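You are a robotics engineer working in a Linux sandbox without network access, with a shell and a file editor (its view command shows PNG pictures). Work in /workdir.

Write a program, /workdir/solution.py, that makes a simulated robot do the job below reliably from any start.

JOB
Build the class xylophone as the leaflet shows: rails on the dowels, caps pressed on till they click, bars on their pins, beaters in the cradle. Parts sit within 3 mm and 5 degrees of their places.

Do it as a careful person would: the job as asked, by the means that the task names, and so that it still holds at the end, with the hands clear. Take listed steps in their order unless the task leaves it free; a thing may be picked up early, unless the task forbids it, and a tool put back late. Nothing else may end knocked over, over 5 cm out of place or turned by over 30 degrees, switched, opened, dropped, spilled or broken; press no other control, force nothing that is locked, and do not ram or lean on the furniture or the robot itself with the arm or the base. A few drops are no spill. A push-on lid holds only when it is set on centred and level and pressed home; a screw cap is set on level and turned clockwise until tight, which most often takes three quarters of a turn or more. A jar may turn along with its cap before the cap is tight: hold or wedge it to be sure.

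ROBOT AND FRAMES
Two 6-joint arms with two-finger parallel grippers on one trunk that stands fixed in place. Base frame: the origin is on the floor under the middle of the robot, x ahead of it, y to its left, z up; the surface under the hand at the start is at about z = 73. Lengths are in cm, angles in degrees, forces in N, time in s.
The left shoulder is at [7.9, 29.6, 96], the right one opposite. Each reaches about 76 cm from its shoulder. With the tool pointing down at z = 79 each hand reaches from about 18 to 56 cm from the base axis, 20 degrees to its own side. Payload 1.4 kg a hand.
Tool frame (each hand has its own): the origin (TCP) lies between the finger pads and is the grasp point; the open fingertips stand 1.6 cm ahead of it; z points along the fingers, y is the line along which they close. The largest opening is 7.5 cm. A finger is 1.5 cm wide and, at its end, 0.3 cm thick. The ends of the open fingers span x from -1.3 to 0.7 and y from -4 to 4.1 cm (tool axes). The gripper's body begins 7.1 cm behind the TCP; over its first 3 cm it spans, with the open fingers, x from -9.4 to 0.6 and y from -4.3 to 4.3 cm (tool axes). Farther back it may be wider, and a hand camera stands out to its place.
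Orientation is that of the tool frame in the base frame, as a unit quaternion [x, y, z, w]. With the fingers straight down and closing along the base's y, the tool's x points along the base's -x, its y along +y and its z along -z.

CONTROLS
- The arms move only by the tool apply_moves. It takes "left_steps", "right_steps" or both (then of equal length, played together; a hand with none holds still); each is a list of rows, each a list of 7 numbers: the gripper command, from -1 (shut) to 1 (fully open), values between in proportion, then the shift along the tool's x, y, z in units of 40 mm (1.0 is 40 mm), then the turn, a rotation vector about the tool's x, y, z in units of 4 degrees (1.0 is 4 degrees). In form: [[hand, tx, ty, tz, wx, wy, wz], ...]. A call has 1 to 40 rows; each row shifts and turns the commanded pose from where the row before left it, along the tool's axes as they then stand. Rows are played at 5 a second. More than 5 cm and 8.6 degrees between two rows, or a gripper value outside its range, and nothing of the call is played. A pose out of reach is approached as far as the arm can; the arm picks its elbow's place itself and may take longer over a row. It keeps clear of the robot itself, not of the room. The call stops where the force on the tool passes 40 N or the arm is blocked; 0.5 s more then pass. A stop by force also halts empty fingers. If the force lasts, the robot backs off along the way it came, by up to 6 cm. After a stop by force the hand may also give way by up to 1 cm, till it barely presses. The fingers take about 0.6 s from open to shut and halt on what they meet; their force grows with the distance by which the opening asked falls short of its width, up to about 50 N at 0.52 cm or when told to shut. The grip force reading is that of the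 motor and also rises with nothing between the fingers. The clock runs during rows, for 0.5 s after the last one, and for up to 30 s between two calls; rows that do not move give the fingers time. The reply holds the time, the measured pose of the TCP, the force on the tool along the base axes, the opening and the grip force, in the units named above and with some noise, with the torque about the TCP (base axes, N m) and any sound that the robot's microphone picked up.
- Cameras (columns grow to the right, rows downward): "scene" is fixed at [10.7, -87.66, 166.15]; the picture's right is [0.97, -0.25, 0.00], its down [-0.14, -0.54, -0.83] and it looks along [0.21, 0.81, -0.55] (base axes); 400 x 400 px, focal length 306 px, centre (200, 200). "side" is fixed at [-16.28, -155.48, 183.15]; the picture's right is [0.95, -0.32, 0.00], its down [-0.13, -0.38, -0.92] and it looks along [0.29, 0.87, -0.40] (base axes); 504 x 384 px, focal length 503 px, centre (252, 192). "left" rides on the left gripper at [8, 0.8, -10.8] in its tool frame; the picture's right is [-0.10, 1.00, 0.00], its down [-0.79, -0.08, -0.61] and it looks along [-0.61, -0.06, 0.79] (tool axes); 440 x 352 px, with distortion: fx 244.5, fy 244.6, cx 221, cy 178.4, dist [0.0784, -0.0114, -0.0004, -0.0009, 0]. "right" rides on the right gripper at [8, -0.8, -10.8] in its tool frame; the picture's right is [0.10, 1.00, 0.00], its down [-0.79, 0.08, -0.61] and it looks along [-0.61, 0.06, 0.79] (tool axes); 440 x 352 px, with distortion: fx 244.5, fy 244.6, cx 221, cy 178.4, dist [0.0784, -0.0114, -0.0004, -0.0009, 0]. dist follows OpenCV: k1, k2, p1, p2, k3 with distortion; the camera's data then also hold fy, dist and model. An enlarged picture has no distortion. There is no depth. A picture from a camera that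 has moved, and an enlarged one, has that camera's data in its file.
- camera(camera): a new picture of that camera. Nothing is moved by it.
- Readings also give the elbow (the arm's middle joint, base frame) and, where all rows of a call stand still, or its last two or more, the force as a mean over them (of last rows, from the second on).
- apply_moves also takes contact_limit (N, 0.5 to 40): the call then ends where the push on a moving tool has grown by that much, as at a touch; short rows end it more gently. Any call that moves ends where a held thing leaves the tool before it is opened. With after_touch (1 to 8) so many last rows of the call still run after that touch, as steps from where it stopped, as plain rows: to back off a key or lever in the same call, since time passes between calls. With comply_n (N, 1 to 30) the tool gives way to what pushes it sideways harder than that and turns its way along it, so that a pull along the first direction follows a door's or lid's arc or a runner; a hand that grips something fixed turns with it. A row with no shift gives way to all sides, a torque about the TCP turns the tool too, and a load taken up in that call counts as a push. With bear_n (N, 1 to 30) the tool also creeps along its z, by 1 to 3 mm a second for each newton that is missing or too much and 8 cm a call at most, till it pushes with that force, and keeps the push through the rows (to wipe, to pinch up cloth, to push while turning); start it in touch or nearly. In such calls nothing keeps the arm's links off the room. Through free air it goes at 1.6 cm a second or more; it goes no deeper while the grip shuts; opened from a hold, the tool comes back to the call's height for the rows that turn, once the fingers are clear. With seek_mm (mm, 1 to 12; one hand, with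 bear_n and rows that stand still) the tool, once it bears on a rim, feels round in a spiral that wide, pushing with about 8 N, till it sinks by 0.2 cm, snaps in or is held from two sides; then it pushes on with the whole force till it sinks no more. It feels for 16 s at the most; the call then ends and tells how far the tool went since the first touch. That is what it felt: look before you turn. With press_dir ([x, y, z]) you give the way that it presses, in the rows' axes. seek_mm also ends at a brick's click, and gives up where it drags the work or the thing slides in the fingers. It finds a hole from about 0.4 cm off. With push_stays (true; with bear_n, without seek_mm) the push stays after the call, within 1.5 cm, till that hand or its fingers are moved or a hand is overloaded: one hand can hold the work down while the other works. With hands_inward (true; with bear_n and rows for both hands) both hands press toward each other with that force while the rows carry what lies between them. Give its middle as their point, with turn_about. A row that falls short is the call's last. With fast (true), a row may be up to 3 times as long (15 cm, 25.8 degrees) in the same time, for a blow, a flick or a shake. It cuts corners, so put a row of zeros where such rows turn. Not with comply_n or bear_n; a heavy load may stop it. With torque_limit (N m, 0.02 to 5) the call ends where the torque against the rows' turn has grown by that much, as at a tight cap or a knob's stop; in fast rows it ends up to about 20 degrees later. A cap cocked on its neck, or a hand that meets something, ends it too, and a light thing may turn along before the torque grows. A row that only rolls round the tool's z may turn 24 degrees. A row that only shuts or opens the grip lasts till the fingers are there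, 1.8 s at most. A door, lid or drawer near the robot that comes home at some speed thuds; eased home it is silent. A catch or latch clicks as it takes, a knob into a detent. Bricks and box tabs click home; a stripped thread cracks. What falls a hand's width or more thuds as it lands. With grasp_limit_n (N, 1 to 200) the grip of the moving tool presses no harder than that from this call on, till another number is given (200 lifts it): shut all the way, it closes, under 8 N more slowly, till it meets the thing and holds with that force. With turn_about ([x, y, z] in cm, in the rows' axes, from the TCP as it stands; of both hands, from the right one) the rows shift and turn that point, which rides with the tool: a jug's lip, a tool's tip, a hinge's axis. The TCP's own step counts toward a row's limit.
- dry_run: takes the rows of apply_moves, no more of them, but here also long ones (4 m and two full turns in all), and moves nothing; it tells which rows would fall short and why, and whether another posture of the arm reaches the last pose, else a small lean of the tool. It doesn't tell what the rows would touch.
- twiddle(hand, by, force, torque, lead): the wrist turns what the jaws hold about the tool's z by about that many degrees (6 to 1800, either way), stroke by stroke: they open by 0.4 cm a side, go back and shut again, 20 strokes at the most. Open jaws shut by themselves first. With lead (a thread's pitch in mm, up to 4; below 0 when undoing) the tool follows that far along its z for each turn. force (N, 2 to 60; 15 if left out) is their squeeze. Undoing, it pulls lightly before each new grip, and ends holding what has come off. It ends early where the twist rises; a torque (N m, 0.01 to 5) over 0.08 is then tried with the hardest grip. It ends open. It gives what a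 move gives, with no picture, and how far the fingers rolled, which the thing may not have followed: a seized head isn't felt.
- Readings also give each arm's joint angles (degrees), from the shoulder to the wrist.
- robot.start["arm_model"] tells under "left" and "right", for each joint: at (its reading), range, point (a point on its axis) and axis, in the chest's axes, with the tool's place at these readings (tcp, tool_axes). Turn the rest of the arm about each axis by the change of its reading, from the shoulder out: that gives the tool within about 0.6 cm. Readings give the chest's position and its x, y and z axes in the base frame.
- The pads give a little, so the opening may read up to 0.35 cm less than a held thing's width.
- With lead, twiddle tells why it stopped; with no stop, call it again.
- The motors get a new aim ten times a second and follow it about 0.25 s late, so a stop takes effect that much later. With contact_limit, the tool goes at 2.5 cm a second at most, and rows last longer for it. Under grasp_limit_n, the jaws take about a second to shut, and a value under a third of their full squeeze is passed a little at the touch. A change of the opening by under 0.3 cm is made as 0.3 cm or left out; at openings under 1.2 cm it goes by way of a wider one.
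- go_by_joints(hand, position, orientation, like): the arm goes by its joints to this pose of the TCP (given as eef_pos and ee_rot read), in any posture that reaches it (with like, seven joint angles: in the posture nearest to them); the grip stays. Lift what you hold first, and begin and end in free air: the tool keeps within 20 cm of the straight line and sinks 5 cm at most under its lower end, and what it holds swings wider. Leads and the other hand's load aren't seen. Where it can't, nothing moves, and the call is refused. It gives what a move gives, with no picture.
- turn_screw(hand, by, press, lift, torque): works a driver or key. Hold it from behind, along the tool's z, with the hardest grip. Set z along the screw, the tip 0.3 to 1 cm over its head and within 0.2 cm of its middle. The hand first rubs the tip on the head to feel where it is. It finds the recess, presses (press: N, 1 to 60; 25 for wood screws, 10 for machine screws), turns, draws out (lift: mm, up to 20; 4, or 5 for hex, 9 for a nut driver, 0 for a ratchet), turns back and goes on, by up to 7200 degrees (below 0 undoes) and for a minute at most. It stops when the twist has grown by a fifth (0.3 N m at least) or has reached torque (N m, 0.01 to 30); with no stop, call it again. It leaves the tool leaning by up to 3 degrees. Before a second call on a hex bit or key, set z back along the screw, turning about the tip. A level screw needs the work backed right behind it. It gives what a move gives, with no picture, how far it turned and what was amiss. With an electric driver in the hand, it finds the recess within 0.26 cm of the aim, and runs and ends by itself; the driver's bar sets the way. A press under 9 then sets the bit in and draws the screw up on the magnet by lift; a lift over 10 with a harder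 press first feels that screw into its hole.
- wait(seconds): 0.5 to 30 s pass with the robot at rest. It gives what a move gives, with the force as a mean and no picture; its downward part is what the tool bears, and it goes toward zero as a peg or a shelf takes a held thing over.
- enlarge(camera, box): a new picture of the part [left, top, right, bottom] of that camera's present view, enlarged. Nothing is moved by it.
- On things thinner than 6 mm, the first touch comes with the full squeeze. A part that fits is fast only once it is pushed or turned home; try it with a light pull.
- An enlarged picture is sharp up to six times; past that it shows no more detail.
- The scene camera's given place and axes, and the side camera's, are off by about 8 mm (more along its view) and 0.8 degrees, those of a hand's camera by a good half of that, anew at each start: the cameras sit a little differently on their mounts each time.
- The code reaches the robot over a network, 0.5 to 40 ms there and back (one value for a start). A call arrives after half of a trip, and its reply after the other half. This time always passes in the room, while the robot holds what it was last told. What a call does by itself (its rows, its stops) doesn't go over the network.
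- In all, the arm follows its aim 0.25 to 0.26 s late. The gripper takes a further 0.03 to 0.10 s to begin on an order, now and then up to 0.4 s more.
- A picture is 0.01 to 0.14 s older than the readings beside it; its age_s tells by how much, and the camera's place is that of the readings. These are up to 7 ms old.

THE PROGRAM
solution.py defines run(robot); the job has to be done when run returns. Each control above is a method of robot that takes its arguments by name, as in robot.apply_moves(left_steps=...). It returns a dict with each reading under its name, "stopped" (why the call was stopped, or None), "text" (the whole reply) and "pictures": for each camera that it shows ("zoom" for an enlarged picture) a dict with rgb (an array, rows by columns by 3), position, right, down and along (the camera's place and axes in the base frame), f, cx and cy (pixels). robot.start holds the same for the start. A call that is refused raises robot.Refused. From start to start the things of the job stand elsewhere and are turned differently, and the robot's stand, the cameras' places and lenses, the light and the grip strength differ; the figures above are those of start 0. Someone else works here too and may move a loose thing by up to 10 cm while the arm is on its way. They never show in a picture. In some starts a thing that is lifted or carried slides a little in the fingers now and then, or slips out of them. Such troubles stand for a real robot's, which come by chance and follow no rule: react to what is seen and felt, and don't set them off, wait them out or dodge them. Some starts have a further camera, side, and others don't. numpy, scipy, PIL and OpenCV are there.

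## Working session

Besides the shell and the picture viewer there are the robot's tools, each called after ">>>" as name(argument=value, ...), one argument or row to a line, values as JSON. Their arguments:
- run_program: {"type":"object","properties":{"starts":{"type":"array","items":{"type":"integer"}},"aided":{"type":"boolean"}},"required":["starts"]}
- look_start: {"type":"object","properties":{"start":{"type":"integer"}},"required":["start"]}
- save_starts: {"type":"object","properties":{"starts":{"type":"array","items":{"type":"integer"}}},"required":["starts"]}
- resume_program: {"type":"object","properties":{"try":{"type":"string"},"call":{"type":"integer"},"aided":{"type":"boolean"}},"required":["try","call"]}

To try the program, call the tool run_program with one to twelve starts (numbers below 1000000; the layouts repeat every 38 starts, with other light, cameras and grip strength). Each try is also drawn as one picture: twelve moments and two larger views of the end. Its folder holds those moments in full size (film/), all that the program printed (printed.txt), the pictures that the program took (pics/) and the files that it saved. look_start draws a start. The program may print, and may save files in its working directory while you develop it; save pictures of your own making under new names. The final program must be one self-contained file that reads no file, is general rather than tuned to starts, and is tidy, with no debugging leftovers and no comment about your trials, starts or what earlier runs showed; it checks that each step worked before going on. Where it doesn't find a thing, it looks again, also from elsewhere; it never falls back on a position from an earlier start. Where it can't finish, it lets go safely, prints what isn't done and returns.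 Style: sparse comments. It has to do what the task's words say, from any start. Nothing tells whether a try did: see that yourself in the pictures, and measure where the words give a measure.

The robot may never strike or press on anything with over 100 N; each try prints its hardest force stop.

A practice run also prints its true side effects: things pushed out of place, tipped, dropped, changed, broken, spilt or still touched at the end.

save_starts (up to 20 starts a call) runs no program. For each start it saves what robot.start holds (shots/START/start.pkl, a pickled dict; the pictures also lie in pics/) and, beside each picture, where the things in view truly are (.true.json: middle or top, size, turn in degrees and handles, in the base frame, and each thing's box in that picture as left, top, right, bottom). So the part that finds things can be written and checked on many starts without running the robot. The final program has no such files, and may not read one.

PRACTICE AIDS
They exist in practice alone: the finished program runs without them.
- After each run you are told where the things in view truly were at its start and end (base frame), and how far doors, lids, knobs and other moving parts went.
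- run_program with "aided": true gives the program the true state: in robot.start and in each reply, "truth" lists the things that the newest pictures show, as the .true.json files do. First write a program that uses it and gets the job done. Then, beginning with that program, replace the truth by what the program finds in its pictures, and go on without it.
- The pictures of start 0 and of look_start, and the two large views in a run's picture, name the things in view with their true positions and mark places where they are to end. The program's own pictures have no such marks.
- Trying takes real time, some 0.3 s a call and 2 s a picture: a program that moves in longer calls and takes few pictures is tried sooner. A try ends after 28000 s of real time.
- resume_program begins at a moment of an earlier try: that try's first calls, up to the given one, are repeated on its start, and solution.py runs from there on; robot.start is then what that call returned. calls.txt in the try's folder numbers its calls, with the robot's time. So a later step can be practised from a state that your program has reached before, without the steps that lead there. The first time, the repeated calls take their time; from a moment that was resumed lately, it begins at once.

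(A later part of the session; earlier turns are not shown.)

```bash
cd /workdir && cat src/f_plan.py src/g_eyes.py
```

```text
# ---------------------------------------------------------------- choosing arms, grips and ways

Move = namedtuple("Move", "cost arm grip target")
HOVER = 4.5
OUTERMOST = np.array([(-9.4, 5, -7, 1), (-9.4, -5, -7, 1), (9.7, 3, -9.1, 1), (9.7, -3, -9.1, 1)])


def effort(arm, T):
    """How awkward these tool poses are for the arm, with the lift above them; infinite out of reach."""
    q = arm.cal.joints(np.array([T, T + HOVER * np.outer((0, 0, 1, 0), (0, 0, 0, 1))]))
    least, stretch = slack(arm.side, q).min(0), np.clip(-q[..., 2].min(0) / (30 * DEG) - 1, 0, None)
    lean = np.arccos(np.clip(-T[..., 2, 2], -1, 1))
    height = (T[..., 2, :] @ OUTERMOST.T).min(-1) - TABLE
    cost = (lean / (33 * DEG)) ** 3 + 1.5 * np.clip(1 - least / (15 * DEG), 0, 1) ** 2 + 2 * stretch ** 2
    cost += 0.6 * np.abs(T[..., 2, 0] + 0.2) + 2 * (height < BOARD_THICKNESS + 0.6)
    return np.where((least > 1.5 * DEG) & (lean < 52 * DEG) & (height > 0.6), cost, np.inf)


def room(relief, poses, widths, spares=(-0.1, 0.1, 0.3, 0.5, 0.8, 1.1, 1.5)):
    """For each tool pose on a part of that width, how far each finger can stand off; -1 if the hand doesn't fit."""
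    free, widths = np.zeros((len(poses), 2, len(spares)), bool), np.broadcast_to(np.round(widths, 2), len(poses))
    for width in set(widths):
        same, ends = widths == width, (FINGER_END + np.outer(np.add(spares, width / 2), Y)[:, None]) * MIRROR[:, None]
        free[same] = relief.gaps(poses[same], ends) > -0.1
        free[same] &= relief.gaps(poses[same], hand_cloud(width + 1, False), 0.5)[:, None, None] > relief.clearance
    return np.r_[-1, spares][np.cumprod(free, -1).sum(-1)]


def hidden(arm, T, point):
    """Whether the point is out of the camera's picture, or behind the hand or the robot's plate, at these poses."""
    back = inv(arm.cal.base(arm.cal.x))
    right, down, ahead = np.moveaxis(inv(T @ arm.eye)[..., :3, :] @ np.r_[point, 1], -1, 0)
    (x, _, z), point = np.moveaxis((back @ T @ arm.eye)[..., :3, 3], -1, 0), apply(back, point) - 1.3 * X
    front, _, top = PLATE.high - point
    behind = (x - point[0]) * top < front * np.maximum(z - point[2], top)
    return behind | (np.abs(right) > 0.8 * ahead) | (np.abs(down + 0.19 * ahead) > 0.41 * ahead)


def takes(relief, arm, part, T, shunned=()):
    """The grips with which the arm can take the part at T; those that were tried before count for less."""
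    grips = part.grips(T)
    grips.cost[:] += effort(arm, T @ grips.pose) + 1.5 * hidden(arm, T @ grips.pose, apply(T, part.mark))
    for tried in (G for other, G in shunned if other is arm):
        grips.cost[:] += 0.5 * np.exp(-((grips.pose - tried) ** 2).sum((1, 2)) / 0.1)
    grips = grips.only(np.isfinite(grips.cost))
    free = room(relief, T @ grips.pose, grips.width)
    grips.cost[:] += 2 * np.clip(1 - free.min(1) / 1.1, 0, None) ** 2
    return grips._replace(spares=np.clip(free / 2, 0.1, part.spare)).only(free.min(1) > -1)


def best_move(relief, options, targets):
    """The easiest way to one of the targets with one of the arms' grips, or None."""
    moves = []
    for arm, grips in options:
        table = grips.cost + effort(arm, targets[:, None] @ grips.pose)
        t, g = np.unravel_index(np.argsort(table, None)[:min(np.isfinite(table).sum(), 600)], table.shape)
        fitting = room(relief, targets[t] @ grips.pose[g], grips.width[g], [0.1]).min(1) > 0
        for t, g in zip(t[fitting][:1], g[fitting]):
            moves.append(Move(table[t, g], arm, grips.only(g), targets[t]))
    return min(moves, key=lambda move: move.cost, default=None)


def reach_costs(options, spots):
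    """For each spot, the least effort of one of the arms' grips there, with that grip's own cost."""
    best = np.full(len(spots), np.inf)
    for arm, grips in options:
        grips = grips.only(np.argsort(grips.cost)[:min(np.isfinite(grips.cost).sum(), 160)])
        best = np.minimum(best, (grips.cost + effort(arm, spots[:, None] @ grips.pose)).min(1, initial=np.inf))
    return best


def plan(kit, arms, part, targets, shunned=()):
    """The next move toward one of the targets: there at once, or to a spot on the board where the part lies better.

    Where it will stay as it is set down, a further move has to lead on from there.
    """
    relief, best, goals = Relief(kit.obstacles(part), 0.3 * kit.leeway), None, targets
    options = [(arm, takes(relief, arm, part, part.T, shunned)) for arm in arms]
    if part.T[2, 2] > 0.5:
        best = best_move(relief, [(arm, grips.only(grips.square)) for arm, grips in options], targets)
    for level, rests in enumerate(part.rests):
        if level and part.upright(part.T) or best and (level > 1 or best.cost < 3.5):
            break
        stays, spots, ranks = part.level(rests[0]), [], []
        for rest in rests:
            spots.append(kit.spots(part, rest))
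            ranks.append(reach_costs(options, spots[-1]))
            if stays:
                grips = part.grips(rest)
                costs = [grips.cost + effort(arm, goals[:, None] @ grips.pose).min(0) for arm in arms]
                ranks[-1] += reach_costs(zip(arms, (grips._replace(cost=cost) for cost in costs)), spots[-1])
        spots = np.vstack(spots)
        ranks = np.hstack(ranks) + 0.01 * np.linalg.norm(spots[:, :3, 3] - part.T[:3, 3], axis=1)
        for k in np.argsort(ranks)[:min(np.isfinite(ranks).sum(), 25)]:
            if best and ranks[k] + 2 >= best.cost:
                break
            first, cost = best_move(relief, options, spots[k][None]), 2 if stays else 4
            if first and stays:
                second = best_move(relief, [(arm, takes(relief, arm, part, spots[k])) for arm in arms], goals)
                cost += second.cost if second else np.inf
            if first and first.cost + cost < (best.cost if best else np.inf):
                best = first._replace(cost=first.cost + cost)
        goals = np.vstack([goals, np.random.default_rng(0).permutation(spots)[:60]])
    return best


def nearest_spot(kit, arm):
    """Where the arm can most easily set down what it holds: level if it can, else at its present tilt."""
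    part, relief = arm.holds, Relief(kit.obstacles(arm.holds))
    for lift, rest in itertools.product((0, 0.5, 1.2), (part.rests[0][0], part.lying(arm.T @ inv(arm.grip)))):
        spots = pose(Z * lift) @ kit.spots(part, rest)
        costs = effort(arm, spots @ arm.grip) + 0.03 * np.linalg.norm(spots[:, :3, 3] - arm.T[:3, 3], axis=1)
        spots = spots[np.argsort(costs)[:np.isfinite(costs).sum()]]
        for spot in spots[room(relief, spots @ arm.grip, arm.gap, [0.5]).min(1) > 0]:
            return spot
    raise Trouble(f"there is no room to set the {part.name} down")


def view(arm, point, height):
    """A tool pose that high over the point from which the camera sees it past the fingers; None if out of reach."""
    bearing = np.arctan2(point[1] - 30 * arm.side, point[0] - 6)
    angles = np.array(list(itertools.product(np.arange(-75, 76, 15), np.arange(-35, 41, 5)))) * DEG
    poses = np.array([tool((0, 0, point[2] + height), yaw, pitch) for yaw, pitch in angles])
    cameras = poses @ arm.eye
    rays = cameras[:, :3, :3] @ (0, -0.25, 1)
    poses[:, :2, 3] = (point - cameras[:, :3, 3] + rays * (cameras[:, 2, 3:] - point[2]) / rays[:, 2:])[:, :2]
    cost = np.abs(angles - (0.3 * bearing, 0)) @ (0.4, 1)
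    cost += sum(hidden(arm, poses, point - X * back) for back in (0, 3, 6))
    cost[arm.slack(poses) < 5 * DEG] = np.inf
    return poses[cost.argmin()] if np.isfinite(cost).any() else None


def crossings(arm, a, b):
    """Ways from pose a to pose b, straight or on the arm's own arc. A load is turned away from the table's edge."""
    qa, qb = arm.cal.joints(np.array([a, b]))
    line = b[:3, 3] - a[:3, 3]
    moving, turning = np.linalg.norm(line) / 3.5, np.abs(qb - qa).max() / (6.5 * DEG)
    rows = max(moving, turning) / (0.5 if arm.holds else 0.7)
    shares = 0.5 - 0.5 * np.cos(np.linspace(0, np.pi, int(rows) + 2))
    arc = np.array([arm.cal.tool(q) for q in qa + np.outer(shares, qb - qa)])
    chord = a[:3, 3] + np.outer(shares, line)
    ways = [chord + bulge * (arc[:, :3, 3] - chord) for bulge in ((0, 0, 0), (1, 1, 0), (1, 1, 1))]
    if arm.holds and turning > 1.3 * moving:
        ways.insert(0, a[:3, 3] + np.outer(1 - (1 - shares) ** 2 if line[0] > 0 else shares ** 2, line))
    for way in ways:
        arc[:, :3, 3] = way
        yield arc.copy()


def route(kit, arm, goal):
    """Tool poses from here to the goal: up, across as low as is safe, and down."""
    start, part = arm.T, arm.holds
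    cloud, relief = hand_cloud(round(max(arm.gap, arm.opening), 1))[::2], Relief(kit.obstacles(part))
    if part:
        cloud = np.vstack([cloud, apply(inv(arm.grip), part.cloud)])
    least = min(arm.slack(start), arm.slack(goal), 1 * DEG) - 0.5 * DEG
    for height in np.arange(min(start[2, 3], goal[2, 3]), 104, 1.5):
        up, down = arm.ascent(start, height), arm.ascent(goal, height)[::-1]
        for across in crossings(arm, up[-1], down[0]):
            path, lowest = up[1:] + list(across) + down[1:], (cloud @ across[:, 2, :3].T + across[:, 2, 3]).min()
            if lowest > kit.T[2, 3] + 2.6 and relief.gaps(across, cloud, 1.3).min() > 1.3:
                if arm.slack(np.array(path)).min() > least:
                    return path
    raise Trouble("no free way for the arm")


# ---------------------------------------------------------------- looking

class Eyes:
    """Keeps the arms' calibrations and the parts' poses up to date from the hands' cameras.

    vain lists the kinds of parts and the spots at which one seemed to lie, but didn't from close by.
    """

    def __init__(self, kit):
        self.kit, self.vain = kit, []

    def disprove(self, part):
        if part.T is not None:
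            part.lose()
        self.vain.append((part.kind, part.last))

    def hand(self, arm, T, held=True):
        scene = [(hand_shade(round(arm.gap, 1)), T), ([PLATE], T @ inv(arm.T) @ arm.cal.base(arm.cal.x))]
        return scene + [(arm.holds.shape, T @ inv(arm.grip))] if held and arm.holds else scene

    def find_camera(self, arm):
        """Finds how the camera sits on the hand, from the open fingertips in its picture."""
        gap, here = round(arm.gap, 1), np.eye(4)
        pic = arm.photo(apply(arm.T, Z * 0.5), 2.4)
        match = Match([pic], arm.mount, [(fingertips(gap), here)], [], arm.mount[:3, 3], spread(0.45, 0.4),
                      [(hand_shade(gap, False), here)])
        return match.share, inv(match.moved(here)) @ arm.mount

    def find_box(self, arm):
        """Looks for the box's brown from above and calibrates the arm roughly by it; tells whether it is seen."""
        pic, camera = arm.photo(), arm.T @ arm.eye
        x, y = np.mgrid[10:90:0.5, -60:60:0.5]
        P = apply(inv(camera), np.dstack([x, y, np.full_like(x, TABLE + 3.5)]))
        uv, free = pic.project(P), render(pic, camera, self.hand(arm, arm.T))[0] != "hand"
        free = ndimage.minimum_filter(free, 15).astype(np.float32)
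        seen = pic.inside(uv) & (P[..., 2] > 5) & (sample(free, uv) > 0.5)
        light, red, yellow = np.moveaxis(sample(pic.tones, uv), -1, 0)
        bright = seen & (light >= np.percentile(light[seen], 70))
        light, red, yellow = (a - np.median(a[bright]) for a in (light, red, yellow))
        brown = (light < -0.3) & (red > 0.12) & (red < 0.75) & (yellow > 0)
        evidence = np.where(brown, 1, np.where(light < -0.3, -0.3, -1)).astype(np.float32) * seen
        best, grid = (300, None), np.dstack([*np.mgrid[-22:22.1:0.5, -22:22.1:0.5], np.zeros((89, 89))])
        for yaw in np.arange(-30, 31, 5) * DEG:
            outside = (np.abs(grid @ rot(Z * yaw))[..., :2] - (10.8, 16.75)).max(-1)
            kernel = np.where(outside < 0, 1, -0.7 * (outside < 2.5)).astype(np.float32)
            score = cv2.filter2D(evidence, -1, kernel, borderType=cv2.BORDER_CONSTANT) / 4 - 60 * abs(yaw)
            k = np.unravel_index(score.argmax(), score.shape)
            if score[k] > best[0]:
                best = score[k], flat(x[k], y[k], TABLE + BOARD_THICKNESS, yaw)
        box = best[1]
        if box is None:
            return False
        if self.kit.T is None:
            self.kit.T = pose(box[:3, 3])
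        H = np.eye(6)
        H[:3, 3:] = np.cross(box[:3, 3] - arm.T[:3, 3], np.eye(3))
        H = H[[0, 1, 5]] / np.array([[1.5], [1.5], [5 * DEG]])
        arm.cal.learn(arm.q, self.kit.T @ inv(box) @ arm.T, H.T @ H)
        return self.find_arm(arm, [pic])

    def find_arm(self, arm, pics):
        """Finds where the tool truly is, from the box, the board and the fitted parts in its pictures.

        The farther that is from where it should be, the more edges have to speak for it.
        """
        best = None
        for extra in (spread(0.08, 0.2), spread(0.6, 2)):
            T, cov = arm.T, 2 * arm.cal.doubt(arm.q) + extra
            for _ in range(3):
                match = Match(pics, T @ arm.eye, self.kit.landmarks(), self.hand(arm, T), T[:3, 3], cov,
                              self.kit.others(arm.holds))
                T, cov = inv(match.moved(np.eye(4))) @ T, spread(0.3, 1)
                if np.linalg.norm(match.shift * (1, 1, 1, 20, 20, 20)) < 0.6 or match.count < 80:
                    break
            needed = min(25 + 4 * arm.cal.surprise(arm.q, T, match.info), 130)
            if match.share > 0.5 and match.count > needed and (not best or match.count > 1.15 * best[0]):
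                best = match.count, T, match.info
                if match.share > 0.7:
                    break
        if best:
            arm.cal.learn(arm.q, *best[1:])
        return bool(best)

    def look(self, arm, point=None, zoom=2.5):
        arm.settle()
        pics = [arm.photo()] + ([] if point is None else [arm.photo(point, zoom)])
        self.find_arm(arm, pics)
        return pics

    def match(self, arm, pics, part, T, cov):
        """The part's pose near T that suits the pictures best, and the share of its outline seen there."""
        held = part is arm.holds
        others = self.kit.landmarks() + self.kit.others(part, arm.holds) + self.hand(arm, arm.T, not held)
        pivot = apply(arm.T, Z * PAD) if held else apply(T, part.mark)
        match = Match(pics, arm.T @ arm.eye, [(part.shape, T)], others, pivot, cov)
        if part.rolls is not None:
            axis = T[:3, :3] @ part.rolls
            match.shift[3:] -= (match.shift[3:] @ axis) * axis
        return match.moved(T), match.share * (match.count >= 10)

    def patches(self, arm, pic, part):
        """Patches of the part's colour that nothing known explains, each as points just over the ground there."""
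        camera = arm.T @ arm.eye
        expected, ground = render(pic, camera, self.kit.obstacles(part) + self.hand(arm, arm.T))
        rays = pic.rays(np.indices(pic.size).T.astype(float)) @ camera[:3, :3].T
        reach = (ground + 0.8 - camera[2, 3]) / np.minimum(rays[..., 2], -0.01)
        size, mask = np.maximum(reach, 1) * (rays @ camera[:3, 2]) / pic.f, likeness(pic, expected, part.colour)
        free = ~ndimage.binary_dilation(np.isin(expected, part.shades + ["hand"]), iterations=3)
        if part.kind == "cap":
            mask = blobs(pic.rgb, 0.85 / size) & free
        else:
            mask = ndimage.binary_closing((mask > 0) & free, iterations=2)
        if part.kind == "rail":
            table = ndimage.binary_erosion(expected == "table", iterations=3)
            mask |= (likeness(pic, expected, "wood") > 0) & table & free
        elif part.kind != "cap":
            inside = ndimage.distance_transform_edt(ndimage.binary_fill_holes(mask)) * size
            core = inside > (0.7 if part.kind == "beater" else 0.35)
            mask &= ndimage.distance_transform_edt(~core) * size < 0.8 if core.any() else False
        labels, count = ndimage.label(mask)
        for pixels in sorted((labels == k + 1 for k in range(count)), key=lambda pixels: -pixels.sum()):
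            level = np.percentile(np.where(expected == "paper", self.kit.T[2, 3], ground)[pixels], 80) + 0.8
            P = camera[:3, 3] + rays[pixels] * (level - camera[2, 3]) / rays[pixels][:, 2:]
            grounded = np.isin(expected[pixels], ("", "paper")).mean() < 0.5
            if len(P) > 3 and grounded and max(16, self.kit.T[0, 3] - 28) < P[:, 0].mean() < 85:
                yield P

    def hunt(self, arm, pic, part, P):
        """Poses at which the part would show as the patch P, the likeliest first. Each stance breeds its own."""
        middle, (variances, axes), length = P.mean(0), np.linalg.eigh(np.cov(P[:, :2].T)), part.patch[0]
        across, along = np.sqrt(12 * np.maximum(variances, 0))
        if across > 1.5 * part.patch[1] + 1 or along > 1.3 * length + 1 or along < 0.25 * length * (part.kind != "cap"):
            return []
        camera, rng = arm.T @ arm.eye, np.random.default_rng(0)
        contour = Contour(pic, camera, part, self.kit.obstacles(part) + self.hand(arm, arm.T))
        relief = Relief(self.kit.obstacles(part))
        sight, tips = middle - camera[:3, 3], np.array([tip for _, tip in part.stances])
        starts = flat(*middle, np.arctan2(axes[1, 1], axes[0, 1])) @ np.array([T for T, _ in part.stances])
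        scale = np.c_[np.tile((0.3 + max(length - along, 0) / 2.5, 0.3, 1.5), (len(tips), 1)), tips * DEG][:, None]
        genes, groups = rng.normal(size=(len(tips), 400, 6)), np.arange(len(tips))[:, None]
        for size in 0.35 * 0.8 ** np.arange(12):
            d = (genes * scale).reshape(-1, 6)
            poses = np.repeat(starts, genes.shape[1], 0)
            poses[:, :3, 3] += d[:, :2] @ np.c_[axes[:, ::-1].T, (0, 0)] + d[:, 2:3] * unit(sight)
            turns, tilts = Rotation.from_euler("z", d[:, 5:]), Rotation.from_euler("xy", d[:, 3:5])
            poses[:, :3, :3] = turns.as_matrix() @ poses[:, :3, :3] @ tilts.as_matrix()
            poses = poses @ pose(-part.mark)
            scores = contour.scores(poses, round(max(max(0.7 * size, 0.04) * pic.f / np.linalg.norm(sight), 1)))
            scores -= part.unsteady(relief, poses)
            order = np.argsort(-scores.reshape(len(tips), -1))[:, :12]
            best, picks = genes[groups, order], rng.integers(12, size=(3, 130))
            mixed = best[:, picks[0] // 2] + 0.6 * (best[:, picks[1]] - best[:, picks[2]])
            genes = np.hstack([best, mixed + 0.5 * size * rng.normal(size=mixed.shape)])
        found = poses.reshape(len(tips), -1, 4, 4)[groups, order][:, 0]
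        best = scores.reshape(len(tips), -1).max(1) + 0.04 * ~tips[:, :2].any(1)
        order = [k for k in np.argsort(-best)[:3] if best[k] > best.max() - 0.08]
        least = max(best.max() - 0.25, 0.25)
        return [(part.unrolled(found[k]), best[k]) for k in dict.fromkeys([0] + order) if best[k] > least]

    def faced(self, arm, pics, part, T):
        """T, or for a bar T turned over: as its letters or their lack show, else as it was thought to lie."""
        if part.kind not in BARS:
            return T
        if part.T is not None and T[:3, 2] @ part.T[:3, 2] < -0.5:
            T = part.about(T, X * np.pi)
        back, prints = inv(arm.T @ arm.eye), []
        toward = unit(inv(back @ T)[:3, 3] - part.mark)[2]
        scene = [(solids, back @ P) for solids, P in self.kit.obstacles(part) + self.hand(arm, arm.T)]
        letter = np.c_[np.mgrid[-0.62:0.62:9j, -0.62:0.62:9j].reshape(2, -1).T, np.full(81, BAR_TOP * (toward > 0))]
        for end in (1, -1) * bool(abs(toward) > 0.3):
            P = apply(back @ T, letter + X * end * (part.patch[0] / 2 - 1.35))
            if (cast(scene, unit(P))[0] > np.linalg.norm(P, axis=1) - 0.3).all():
                for pic in [pic for pic in pics if pic.inside(pic.project(P), 2).all()][-1:]:
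                    dark, light = np.percentile(sample(pic.rgb, pic.project(P)[None])[0] + 14.0, (10, 90), 0)
                    contrast = np.log(light / dark).max() * (1.5 if part.kind == "pink" else 1)
                    glare = contrast < 0.42 and dark.min() > 164
                    prints += [contrast] * (not glare)
        wrong = prints and (max(prints) < 0.26 if toward > 0 else max(prints) > 0.42)
        return part.about(T, X * np.pi) if wrong else T

    def filled(self, arm, pic, part, T, reach):
        """For each pixel that should show the part's colour when it is at T, whether that colour is within reach."""
        camera, scene = arm.T @ arm.eye, self.kit.obstacles(part) + self.hand(arm, arm.T)
        expected, heights = render(pic, camera, scene + [(part.shape, T)])
        own = np.isin(expected, part.shades) & (heights > render(pic, camera, scene)[1])
        own &= ~ndimage.binary_dilation(expected == "hand", iterations=6)
        return ndimage.maximum_filter(likeness(pic, expected, part.colour), 2 * reach + 1)[own] > 0.3

    def plausible(self, arm, pic, part, T):
        """Whether most of the part, at T, is in the picture and clear of the hand, and a bar's colour fills it.

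        A red bar on its edge may just as well be the felt of a rail that is still missing.
        """
        if part.kind == "red" and abs(T[2, 2]) < 0.9 and any(p.T is None for p in self.kit.parts if p.kind == "rail"):
            return False
        back = inv(arm.T @ arm.eye)
        P, hand = apply(back @ T, part.cloud), [(solids, back @ H) for solids, H in self.hand(arm, arm.T)]
        if np.mean(pic.inside(pic.project(P)) & (cast(hand, unit(P))[0] > np.linalg.norm(P, axis=1))) < 0.5:
            return False
        fill = self.filled(arm, pic, part, T, 1) if part.kind in BARS else [1]
        return sum(fill) > 0.75 * len(fill)

    def detect(self, arm, pics, part):
        """The part's likeliest pose anywhere in the first picture, and how well it is seen there."""
        best, most, eye = (None, 0), 0, (arm.T @ arm.eye)[:3, 3]
        patches = list(itertools.islice(self.patches(arm, pics[0], part), 4))
        if part.T is not None:
            patches.sort(key=lambda P: np.linalg.norm(P.mean(0) - apply(part.T, part.mark)))
        for P in patches:
            for T in self.kit.rests(part, P.mean(0)):
                close = [pics[0], arm.photo(apply(T, part.mark), 4.5)]
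                found, share = self.match(arm, close, part, T, spread((0.5, 0.2, 0.1), 0.3))
                if share > 0.65:
                    return found, 1
            close = [arm.photo(P.mean(0), 4.5)] if part.kind == "cap" else pics
            doubt = sum(0.15 for kind, spot in self.vain if kind == part.kind and np.linalg.norm(spot - P.mean(0)) < 2)
            for rough, score in self.hunt(arm, close[0], part, P):
                for T in self.kit.likely(part, rough, eye):
                    found, share = self.match(arm, close, part, T, part.doubt(T))
                    share -= doubt
                    worth = share + (2 if part.kind == "cap" else 0.5) * score + 0.18 * part.level(T)
                    if worth > most and self.plausible(arm, pics[0], part, found):
                        sure = share + 0.15 if part.kind == "cap" else max(share, 0.45 * share + 0.55 * score)
                        best, most = (self.faced(arm, close, part, found), sure), worth
            if best[1] > 0.8:
                break
        return best

    def gone(self, arm, pic, part):
        """Whether the picture plainly shows the part's spot, with neither its colour nor its outline."""
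        camera, mark = arm.T @ arm.eye, apply(part.T, part.mark)
        if not pic.inside(pic.project(apply(inv(camera), mark)), 10) or unit(mark - camera[:3, 3])[2] > -0.6:
            return False
        fill = self.filled(arm, pic, part, part.T, 3)
        if len(fill) < 100 or fill.mean() > 0.4:
            return False
        return self.match(arm, [pic], part, part.T, part.doubt(part.T))[1] < 0.5

    def scan(self, arm, pics, least=0.78):
        """Forgets the loose parts that have gone from their spots, and looks for all whose poses are unknown."""
        parts, absent = [p for p in self.kit.parts if not p.fitted and p is not arm.holds], set()
        for part in parts:
            if part.T is not None and self.gone(arm, pics[0], part):
                part.lose()
        for part in parts:
            if part.T is None and part.kind not in absent:
                T, sure = self.detect(arm, pics, part)
                if sure > least:
                    part.T = T
                else:
                    part.hint = max(part.hint, (sure, T), key=lambda hint: hint[0])
                    absent.add(part.kind)

    def see_lying(self, arm, part, around=False):
        """Looks at a part where it is thought to lie, and with around at the others too; tells whether it is seen."""
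        pics = self.look(arm, apply(part.T, part.mark))
        T, share = self.match(arm, pics, part, part.T, part.doubt(part.T))
        if share < 0.75 or around and not part.upright(T):
            other, sure = self.detect(arm, pics, part)
            near = sure and np.linalg.norm(apply(other, part.cloud) - apply(T, part.mark), axis=1).min() < 1.6
            if sure > min(max(share + 0.1, 0.65), 0.8) and (near or share < 0.55):
                T, share = other, sure
        elif around:
            T = self.faced(arm, pics, part, T)
        if share > 0.5:
            part.T = min(T @ part.turns, key=lambda T: np.linalg.norm(diff(T, part.T)[3:]))
        if around:
            self.scan(arm, pics)
        return share > 0.5 and part.T is not None

    def see_held(self, arm, target):
        """Looks at how the part sits between the fingers, and at its target; tells whether it is held."""
        part, point = arm.holds, apply(arm.T, Z * PAD)
        if part.kind == "rail":
            point = min(apply(target, part.keys + Z * 2), key=lambda key: np.linalg.norm(key - point))
        pics, held = self.look(arm, point), arm.T @ inv(arm.grip)
        T, share = self.match(arm, pics, part, held, spread((0.08, 0.06, 0.08), (0.7, 1.2, 0.7), arm.T))
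        if share < 0.8:
            slide = spread((0.6, 0.1, 0.6), (2, 12, 2), arm.T)
            other, better = self.match(arm, pics, part, self.match(arm, pics, part, held, slide)[0], 0.2 * slide)
            if better > share + (0.3 if part.kind == "beater" else 0.1):
                T, share = other, better
        if share > 0.5:
            arm.grip = inv(T) @ arm.T
        return share > 0.5
```

```bash
cd /workdir && cat src/e_kit.py; ls runs/036_start533 | head -20; grep -n "" runs/036_start533/log.txt | sed -n 1,5p; grep -n "blocked" runs/036_start533/log.txt | head -5; cat dev/build.py; ls dev
```

```text
# ---------------------------------------------------------------- the parts and where they are

TABLE = 73.0
PITCHES = np.r_[-50:-35:2.5, -35:35:5, 35:51:2.5] * DEG
PAD = 1.25


def spins(axis, degrees):
    return np.array([pose(R=rot(axis * a * DEG)) for a in degrees])


def stances(poses, *degrees):
    """Poses, each with how far a part may be rolled, tipped and turned from it."""
    return [(T, degrees) for T in poses]


class Grips(namedtuple("Grips", "pose width square cost spares")):
    """One grip or many: the tool's pose in the part's axes, the width pinched, whether the pads lie flat on the part,
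    what speaks against it, and how far each finger stands off before it shuts."""

    def only(self, which):
        return Grips(*(column[which] for column in self))


class Part:
    """A part: T is its pose (None while unknown), mark its plainest spot, patch the size of what shows in its colour.

    ups are its own directions that can point up on a flat top, and stances the turns from which it is looked for.
    rests are the ways to let it go on a flat top, the most useful first.
    pinches lists where the fingers may close on it: middle, axis, width, how far past they reach, and a cost;
    spare is how far each stands off it before.
    guide is the height over its place at which it meets its pins or dowels; keys are the points that meet them.
    """

    def __init__(self, kind):
        self.kind, self.T, self.last, self.hint, self.fitted = kind, None, None, (0.5, None), False
        self.turns, self.rolls, self.colour, self.spare = spins(Z, (0, 180)), None, "red", 0.75
        if kind == "rail":
            self.shape, self.keys, self.mark = rail_shape(), np.outer((1, -1), X * RAIL_HOLE), Z * RAIL_TOP / 2
            self.pinches = [(np.array([i * PIN_PITCH, 0, 2.3]), X, PIN_PITCH + 0.38, 0.6, cost)
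                            for i, cost in ((0, 0.5), (1, 0.1), (-1, 0.1), (2, 0.2), (-2, 0.2))]
            self.guide, self.patch, self.spare = DOWEL_TOP - WALL_TOP, (33.5, 1.14), 0.5
            self.ups = spins(X, (0, 90, -90, 113, -113, 135, -135))[:, 2, :3]
            self.stances = stances(spins(X, (0, 90, -90)), 0, 0, 2) + stances(spins(X, (30, -30, 120, -120)), 20, 4, 2)
            rests = [spins(X, (20, -20, 35, -35)), spins(X, (90, -90)), spins(X, (100, -100)),
                     spins(X, (130, -130))]
        elif kind == "cap":
            self.shape, self.keys, self.mark = cap_shape(), np.zeros((1, 3)), Z * CAP_TOP / 2
            self.turns, self.rolls = spins(Z, range(0, 360, 15)), Z
            self.pinches = [(apply(T, (x, 0, z)), T[:3, 1], 1.56, 0.55, cost) for T in self.turns[:12]
                            for x, z, cost in ((0, 0.85, 0), (0.25, 1.25, 1.5), (-0.25, 1.25, 1.5))]
            self.pinches.append((self.mark, Z, CAP_TOP, 0.45, 0.5))
            self.guide, self.patch, self.colour = DOWEL_TOP - WALL_TOP - RAIL_TOP, (1.56, 1.56), "black"
            self.ups = [Z, X, -X, -Z]
            sideways = spins(Z, range(0, 360, 90)) @ spins(Y, [90])
            self.stances = stances(spins(Y, (0, 180)), 0, 0, 0) + stances(sideways, 0, 0, 25)
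            rests = [spins(Y, (angle, -angle)) for angle in (20, 90, 112)] + [spins(Y, [180])]
        elif kind == "beater":
            self.shape, self.keys, self.mark = beater_shape(), np.outer((1, -1), X * 7.5), X * BEATER_HEAD
            self.turns, self.rolls = spins(X, (0, 10, -10, 20, -20)), X
            self.pinches = [(X * x, Y, 1.1, 0.62, 0.03 * abs(x - 2)) for x in (2, -1, -4, 5)]
            self.guide, self.patch = 1.0, (2.4, 2.4)
            self.ups, rests = [Z, rot(Y * 1.9 * DEG) @ Z], []
            self.stances = stances(spins(Z, range(0, 360, 40)), 0, 8, 14)
        else:
            length = bar_length(BARS.index(kind))
            self.shape, self.keys = bar_shape(BARS.index(kind)), np.outer((1, -1), X * 0.553 * length / 2)
            self.mark = Z * BAR_TOP / 2
            self.pinches = [(self.mark + X * x, axis, width, 0.25, 0.25 * abs(x))
                            for x in (0, 2, -2, 4.5, -4.5) for axis, width in ((Y, 2.48), (Z, BAR_TOP))]
            self.guide, self.patch, self.colour = PIN_TOP - FELT_TOP, (length, 2.48), kind
            self.ups = [Z, Y, -Y, -Z]
            self.stances = stances(spins(X, (0, 90)), 0, 0, 3) + stances(spins(X, (20, -20, 60, -60)), 14, 14, 3)
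            rests = [spins(X, (25, -25, 50, -50)), spins(Y, (80, -80)), spins(X, (90, -90)), spins(X, [180])]
        self.shades = [self.colour] + ["felt"] * (self.colour == "red")
        self.name = kind + " bar" if kind in BARS else kind
        points = np.vstack([s.edges[:, 0] for s in self.shape])
        self.cloud = points[np.unique(np.rint(points / 0.5), axis=0, return_index=True)[1]]
        self.soles = self.cloud[self.cloud[:, 2] < 1.45]
        if kind == "cap":
            self.soles = self.mark + 0.79 * np.r_[np.eye(3), -np.eye(3)]
        self.rests = [np.array([self.lying(T) for T in way]) for way in [spins(Y, [-1.9 * (kind == "beater")])] + rests]

    @property
    def firm(self):
        return self.fitted and self.kind in ("rail", "cap")

    def lose(self, near=None):
        self.last = apply(self.T, self.mark) if near is None else near
        self.T, self.hint, self.fitted = None, (0.5, None), False

    def misses(self, T, target):
        """How far its keys are, when it is at T, from theirs at the target."""
        return apply(T, self.keys) - apply(target, self.keys)

    def seated(self, target, lift=0.45):
        """Pins and dowels leave no room for small misses, but a beater can lie anywhere along its notches."""
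        miss = self.misses(self.T, target)
        play = (0.45, 0.22) if self.kind == "beater" else 0.6
        return (np.abs(miss[:, :2]) < play).all() and miss[:, 2].max() < lift

    def about(self, T, turn):
        """T turned about the part's mark, in its own axes."""
        return T @ pose(self.mark) @ pose(R=rot(turn)) @ pose(-self.mark)

    def lying(self, T):
        """The pose with T's tilt that it gets when it is tipped over its lowest point on a flat top."""
        yaw = np.arctan2(-T[0, 1], T[1, 1]) if self.kind == "cap" else yaw_of(T) * (T[2, 0] ** 2 < 0.9)
        R = rot(-Z * yaw) @ T[:3, :3]
        lowest = self.cloud[(self.cloud @ R[2]).argmin()]
        return pose(lowest * (1, 1, 0) - R @ lowest, R)

    def tilt(self, T):
        """The turn, in its own axes, that would lay it as on a flat top."""
        return np.cross(max(self.ups, key=lambda up: up @ T[2, :3]), T[2, :3])

    def settled(self, T):
        """Where it comes to lie when it is let go at T on a flat top."""
        pivot, up = pose(self.cloud[(self.cloud @ T[2, :3]).argmin()]), T[2, :3]
        turns = [unit(np.cross(other, up)) * np.arccos(min(other @ up, 1)) for other in self.ups]
        poses = [T @ pivot @ pose(R=rot(turn)) @ inv(pivot) for turn in sorted(turns, key=np.linalg.norm)]
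        return next((P for P in poses if apply(P, self.mark)[2] < apply(T, self.mark)[2] + 0.01), T)

    def level(self, T):
        return np.linalg.norm(self.tilt(T)) < 3 * DEG

    def upright(self, T):
        return self.level(T) and T[2, 2] > 0.9

    def unsteady(self, relief, poses):
        """What speaks against it lying at these poses: a half that hangs in the air, or points sunk in something."""
        soles = self.soles[::1 + len(self.soles) // 70]
        gaps = relief.gaps(poses, soles[:, None], 0.1)
        air = np.maximum(*(gaps[:, (soles[:, 0] - 0.4 * self.mark[0]) * half > -0.6].min(1) for half in (1, -1)))
        sunk = np.clip(-gaps - 0.15, 0, 1.5)
        return 0.1 * (np.clip(air - 0.15, 0, 2) + sunk.max(1)) + 0.3 * sunk.mean(1)

    def unrolled(self, T):
        """T with a round part's y laid level."""
        if self.kind == "beater":
            return self.about(T, -X * np.arctan2(T[2, 1], T[2, 2]))
        return self.about(T, Z * np.arctan2(T[2, 1], T[2, 0])) if self.kind == "cap" and abs(T[2, 2]) < 0.99 else T

    def doubt(self, T):
        """How far off a pose at which it was seen may be."""
        turn = 8 if self.kind == "cap" else 3
        return spread((0.3, 0.3, 0.08), (0.5, 0.5, turn)) if self.level(T) else spread(0.2, (4, turn, turn), T)

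    def askew(self, up):
        """Further pinches: aslant on a cap on its side, across a rolled part, on an upturned rail's flanks."""
        if self.kind == "cap":
            angles = [a for a in range(15, 180, 15) if a != 90 and abs(up[2]) < 0.3]
            return [(self.mark, rot(up * a * DEG) @ Z, 2.1, 0.45, 2) for a in angles]
        if self.kind == "beater" or min(abs(up[1:])) < 0.26 and (self.kind != "rail" or up[2] > 0.5):
            return []
        y = unit(np.cross(up, X))
        corners = np.vstack([s.corners for s in self.shape[:2]]) - self.mark
        across, heights = corners @ y, corners @ unit(up - up[0] * X)
        depth = -min(heights[side * across > (side * across).max() - 0.1].max() for side in (1, -1))
        middle = self.mark + y * (across.max() + across.min()) / 2
        ways = [(middle, y, np.ptp(across), np.clip(depth + 0.25, 0.25, 0.9))]
        ways += [(self.mark, Y, 1.8, 0.1)] * (self.kind == "rail" and bool(up[2] < -0.6))
        return [(middle + X * i * PIN_PITCH, *way, 1 + 0.3 * abs(i)) for middle, *way in ways for i in (0, 1, -1)]

    def grips(self, T):
        """The grips that pinch it when it lies at T."""
        grips, up = [], T[2, :3]
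        pinches = self.pinches + self.askew(up)
        for (k, (middle, axis, width, depth, cost)), sign in itertools.product(enumerate(pinches), (1, -1)):
            if abs(axis @ up) < 0.3 or k >= len(self.pinches):
                y = sign * axis
                down = unit((up @ y) * y - up)
                for pitch in PITCHES:
                    z = rot(-y * pitch) @ down
                    pad = middle - down * (0.35 * np.cos(pitch) + 0.6 * abs(np.sin(pitch)) - depth)
                    grip = pose(pad - PAD * z, np.c_[np.cross(y, z), y, z])
                    if self.kind == "rail" and axis is X and apply(grip, FINGER_END)[:, 2].min() <= 1.3:
                        continue
                    if self.kind != "rail" or axis is X or abs(z[0]) < 0.3:
                        grips.append((grip, width, k < len(self.pinches), cost + 2 * abs(axis @ up), (0.1, 0.1)))
        return Grips(*map(np.array, zip(*grips or [(T, 1, False, np.inf, (0, 0))])))


def finger_cloud(backs):
    """Points on a finger, so far back from its end, with its pad at y = 0."""
    points = []
    for back in backs:
        far, thick = -0.65 - 0.75 * back, max(0.3 + 0.18 * back, 0.46 * back - 0.5)
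        for share in np.linspace(0, 1, 5 + int(1.5 * back)):
            points += [(0.62 + share * (far - 0.7), y, 1.6 - back) for y in (0, thick * (1 - 0.7 * share))]
    return np.array(points)


FINGER_END, MIRROR = finger_cloud(np.r_[0:3:0.4]), np.array([[(1, 1, 1)], [(1, -1, 1)]])


@functools.lru_cache
def hand_cloud(gap, ends=True):
    """Points on the fingers, the gripper's body and its camera, in the tool's axes."""
    fingers = (finger_cloud(np.r_[0 if ends else 3:9:0.75]) + Y * gap / 2) * MIRROR
    body = itertools.product(np.linspace(-9.4, 1, 8), np.linspace(-5, 5, 7), (-7, -11, -16))
    camera = np.array(list(itertools.product((-2.4, -0.8, 0.8, 2.4), (-3, -1.5, 0, 1.5, 3), (0.3, -2.6))))
    return np.vstack([*fingers, list(body), camera @ rot(-Y * 38 * DEG).T + (8, 0, -10.8)])


class Relief:
    """How high a scene reaches over each spot of the table; the hand is to pass it by the clearance."""

    CELL, CORNER, SIZE = 0.1, np.array([5, -75]), np.array([950, 1500])

    def __init__(self, scene, clearance=0.6):
        self.tops, self.clearance = {0: np.zeros(self.SIZE, np.float32)}, clearance
        for solid, T in ((solid, T) for solids, T in scene for solid in solids):
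            cells = self.cells(apply(T, solid.corners))
            area = tuple(map(slice, cells.min(0), cells.max(0) + 1))
            x, y = (index * self.CELL + corner for index, corner in zip(np.ogrid[area], self.CORNER))
            top, bottom = np.inf, -np.inf
            for a, b, c, d in solid.planes @ inv(T):
                height = (a * x + d + b * y).astype(np.float32) / np.float32(-c if abs(c) > 1e-6 else -1e-6)
                top, bottom = (np.minimum(top, height), bottom) if c > -1e-6 else (top, np.maximum(bottom, height))
            self.tops[0][area] = np.maximum(self.tops[0][area], np.where(top > bottom, top, 0))

    def cells(self, points):
        return np.clip(np.rint((points[..., :2] - self.CORNER) / self.CELL).astype(int), 0, self.SIZE - 1)

    def gaps(self, poses, points, margin=0):
        """For each pose, how far these points stay over all that lies within the margin around them."""
        if margin not in self.tops:
            self.tops[margin] = cv2.dilate(self.tops[0], np.ones((2 * round(margin / self.CELL) + 1,) * 2))
        P = points.reshape(-1, 3) @ np.swapaxes(poses[..., :3, :3], -1, -2) + poses[..., None, :3, 3]
        gaps = P[..., 2] - self.tops[margin][tuple(np.moveaxis(self.cells(P), -1, 0))]
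        return gaps.reshape(poses.shape[:-2] + points.shape[:-1]).min(-1)


class Kit:
    """The box on its board (T), and the parts. leeway scales the margins that are kept from what stands around."""

    def __init__(self):
        self.T, self.box, self.board, self.leeway = None, box_shape(), board_shape(), 2
        self.parts = [Part(kind) for kind in ("rail",) * 2 + ("cap",) * 4 + BARS + ("beater",) * 2]

    def steps(self):
        """The leaflet's steps, in order: the kind of part and its place in the box's axes."""
        for a, b in (DOWELS[:2], DOWELS[2:]):
            yield "rail", flat((a[0] + b[0]) / 2, 0, WALL_TOP, np.arctan2(a[1] - b[1], a[0] - b[0]))
        for x, y in DOWELS:
            yield "cap", flat(x, y, WALL_TOP + RAIL_TOP)
        for i, colour in enumerate(BARS):
            yield colour, flat(MIDDLE, (3.5 - i) * BAR_PITCH, WALL_TOP + FELT_TOP)
        for x in NOTCHES:
            yield "beater", flat(x, 0, CRADLE_AXIS, -90 * DEG)

    def landmarks(self):
        """What stands firmly enough to tell where a camera is."""
        return [(self.box + self.board, self.T)] + [(p.shape, p.T) for p in self.parts if p.firm]

    def others(self, *but):
        return [(p.shape, p.T) for p in self.parts if p.T is not None and not p.firm and p not in but]

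    def obstacles(self, but=None):
        return self.landmarks() + self.others(but) + [(surroundings(self.leeway), self.T)]

    def likely(self, part, T, eye):
        """What a rough pose seen from eye may stand for: the part lying level on something, or leaning on something."""
        relief, tilt, poses = Relief(self.obstacles(part)), part.tilt(T), []
        if np.linalg.norm(tilt) < 20 * DEG:
            level, slides = part.about(T, tilt), np.arange(-2, 2, 0.03)
            slid = np.array([shifted(level, unit(apply(T, part.mark) - eye) * slide) for slide in slides])
            gaps = np.abs(relief.gaps(slid, part.soles)) + part.unsteady(relief, slid)
            if gaps.min() < 0.12:
                poses.append(slid[(gaps + 0.03 * np.abs(slides)).argmin()])
        ground = apply(T, part.cloud)[:, 2] - relief.gaps(T, part.cloud[:, None], 0.3)
        return poses + [T] * bool(np.ptp(ground) > 0.3 and not (poses and part.level(T)))

    def rests(self, part, point):
        """A beater's pose on the board's rest, if its head is about at that point."""
        poses = [self.T @ flat(0, side * REST_Y, REST_AXIS) for side in (1, -1)] * (part.kind == "beater")
        return [T for T in poses if np.linalg.norm((apply(T, part.mark) - point)[:2]) < 3.5]

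    def spots(self, part, rest):
        """Poses at which the part can be let go at this tilt: on the bare board, or a rail across the box."""
        grid = itertools.product(np.arange(-17, 8, 3), np.arange(-33, 34, 3), np.arange(-180, 180, 30) * DEG)
        spots, cloud = np.array([flat(x, y, 0, yaw) for x, y, yaw in grid]), part.cloud[::5]
        points = np.einsum("nij,kj->nki", spots[:, :2, :3], np.r_[cloud, apply(rest, cloud)]) + spots[:, None, :2, 3]
        edge = 0.8 if part.kind == "rail" else 2.0
        free = (np.abs(points - (-4.3, 0)) < (16.5 - edge, 38 - edge)).all((1, 2))
        free &= (np.abs(points) > (12.3, 18.3)).any(2).all(1)
        spots, points = spots[free], points[free]
        others = [apply(inv(self.T) @ p.T, p.cloud)[:, :2] for p in self.parts if p.T is not None and p is not part]
        spots = spots[cKDTree(np.vstack(others + [(0, 0)])).query(points, distance_upper_bound=2)[0].min(1) > 1.5]
        if part.kind == "rail" and rest[2, 2] > -0.3:
            spots = np.vstack([spots, flat(MIDDLE, 0, WALL_TOP, 90 * DEG) @ part.turns])
        return self.T @ spots @ rest
calls.txt
film
film.png
joints.txt
log.txt
pics
printed.txt
snaps.pkl
solution.py
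v0063_lying_rail.jpg
v0071_lying_rail.jpg
v0078_held_rail.jpg
v0083_held_rail.jpg
v0092_held_rail.jpg
v0098_det_rail.jpg
v0098_lying_rail.jpg
v0104_det_rail.jpg
v0104_lying_rail.jpg
v0113_lying_rail.jpg
v0120_held_rail.jpg
1:[11 10] eye left 0.95 [ 0.07  0.16 -0.2 ] [ 0.06 -0.07 -0.01]
2:[15 13]   reg l OK 0.88/216 [-0.67 -0.83  0.09] [1.4  1.76 1.17] sd [0.08 0.09 0.1 ]
3:[15 13] LOOK [-16.   8.   0.]
4:[19 18]   reg l OK 0.92/168 [ 0.08  0.06 -0.04] [ 0.21 -0.12  0.04] sd [0.07 0.07 0.1 ]
5:[19 18]   detect rail 0.84 box [-18.6   -0.05  -0.02] up [-0. -0.  1.] 
138:[184 216]    REPLY {'stopped': 'stopped in row 5 (left hand): the arm was blocked; the commanded pose is now the measured one', 'stopped in row 5 (left hand)': 'the arm was blocked; the commanded pose is now the measured one'}
139:[184 216] TROUBLE stopped in row 5 (left hand): the arm was blocked; the commanded pose is now the measured one
182:[239 267]    REPLY {'stopped': 'stopped in row 5 (left hand): the arm was blocked; the commanded pose is now the measured one', 'stopped in row 5 (left hand)': 'the arm was blocked; the commanded pose is now the measured one'}
183:[239 267] TROUBLE stopped in row 5 (left hand): the arm was blocked; the commanded pose is now the measured one
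221:[288 314]    REPLY {'stopped': 'stopped in row 5 (left hand): the arm was blocked; the commanded pose is now the measured one', 'stopped in row 5 (left hand)': 'the arm was blocked; the commanded pose is now the measured one'}
import sys,glob
src=''.join(open(f).read() for f in sorted(glob.glob('/workdir/src/*.py')))
for t in sys.argv[1:]: src+='\n\n'+open('/workdir/dev/%s.py'%t).read()
compile(src,'solution.py','exec')
open('/workdir/solution.py','w').write(src);print(len(src.splitlines()),'lines')
base0.py
base1.py
boot.py
build.py
dbg.py
drop.py
drop0.py
drops.py
e.py
ed.py
fake.py
geom.py
kin.py
lg.sh
load.py
mock.py
mont.py
pic.py
plot.py
rep.py
replay.py
sv.py
t1.py
t10.py
t11.py
t12.py
t13.py
t14.py
t15.py
t16.py
t17.py
t18.py
t19.py
t2.py
t20.py
t21.py
t22.py
t23.py
t24.py
t25.py
t26.py
t27.py
t28.py
t29.py
t3.py
t30.py
t31.py
t32.py
t33.py
t34.py
t4.py
t40.py
t41.py
t42.py
t43.py
t44.py
t45.py
t46.py
t47.py
t48.py
t49.py
t5.py
t50.py
t51.py
t52.py
t53.py
t54.py
t55.py
t56.py
t6.py
t7.py
t8.py
t9.py
truth.py
util.py
views.py
x1.py
x2.py
x3.py
x4.py
x5.py
x6.py
x7.py
```

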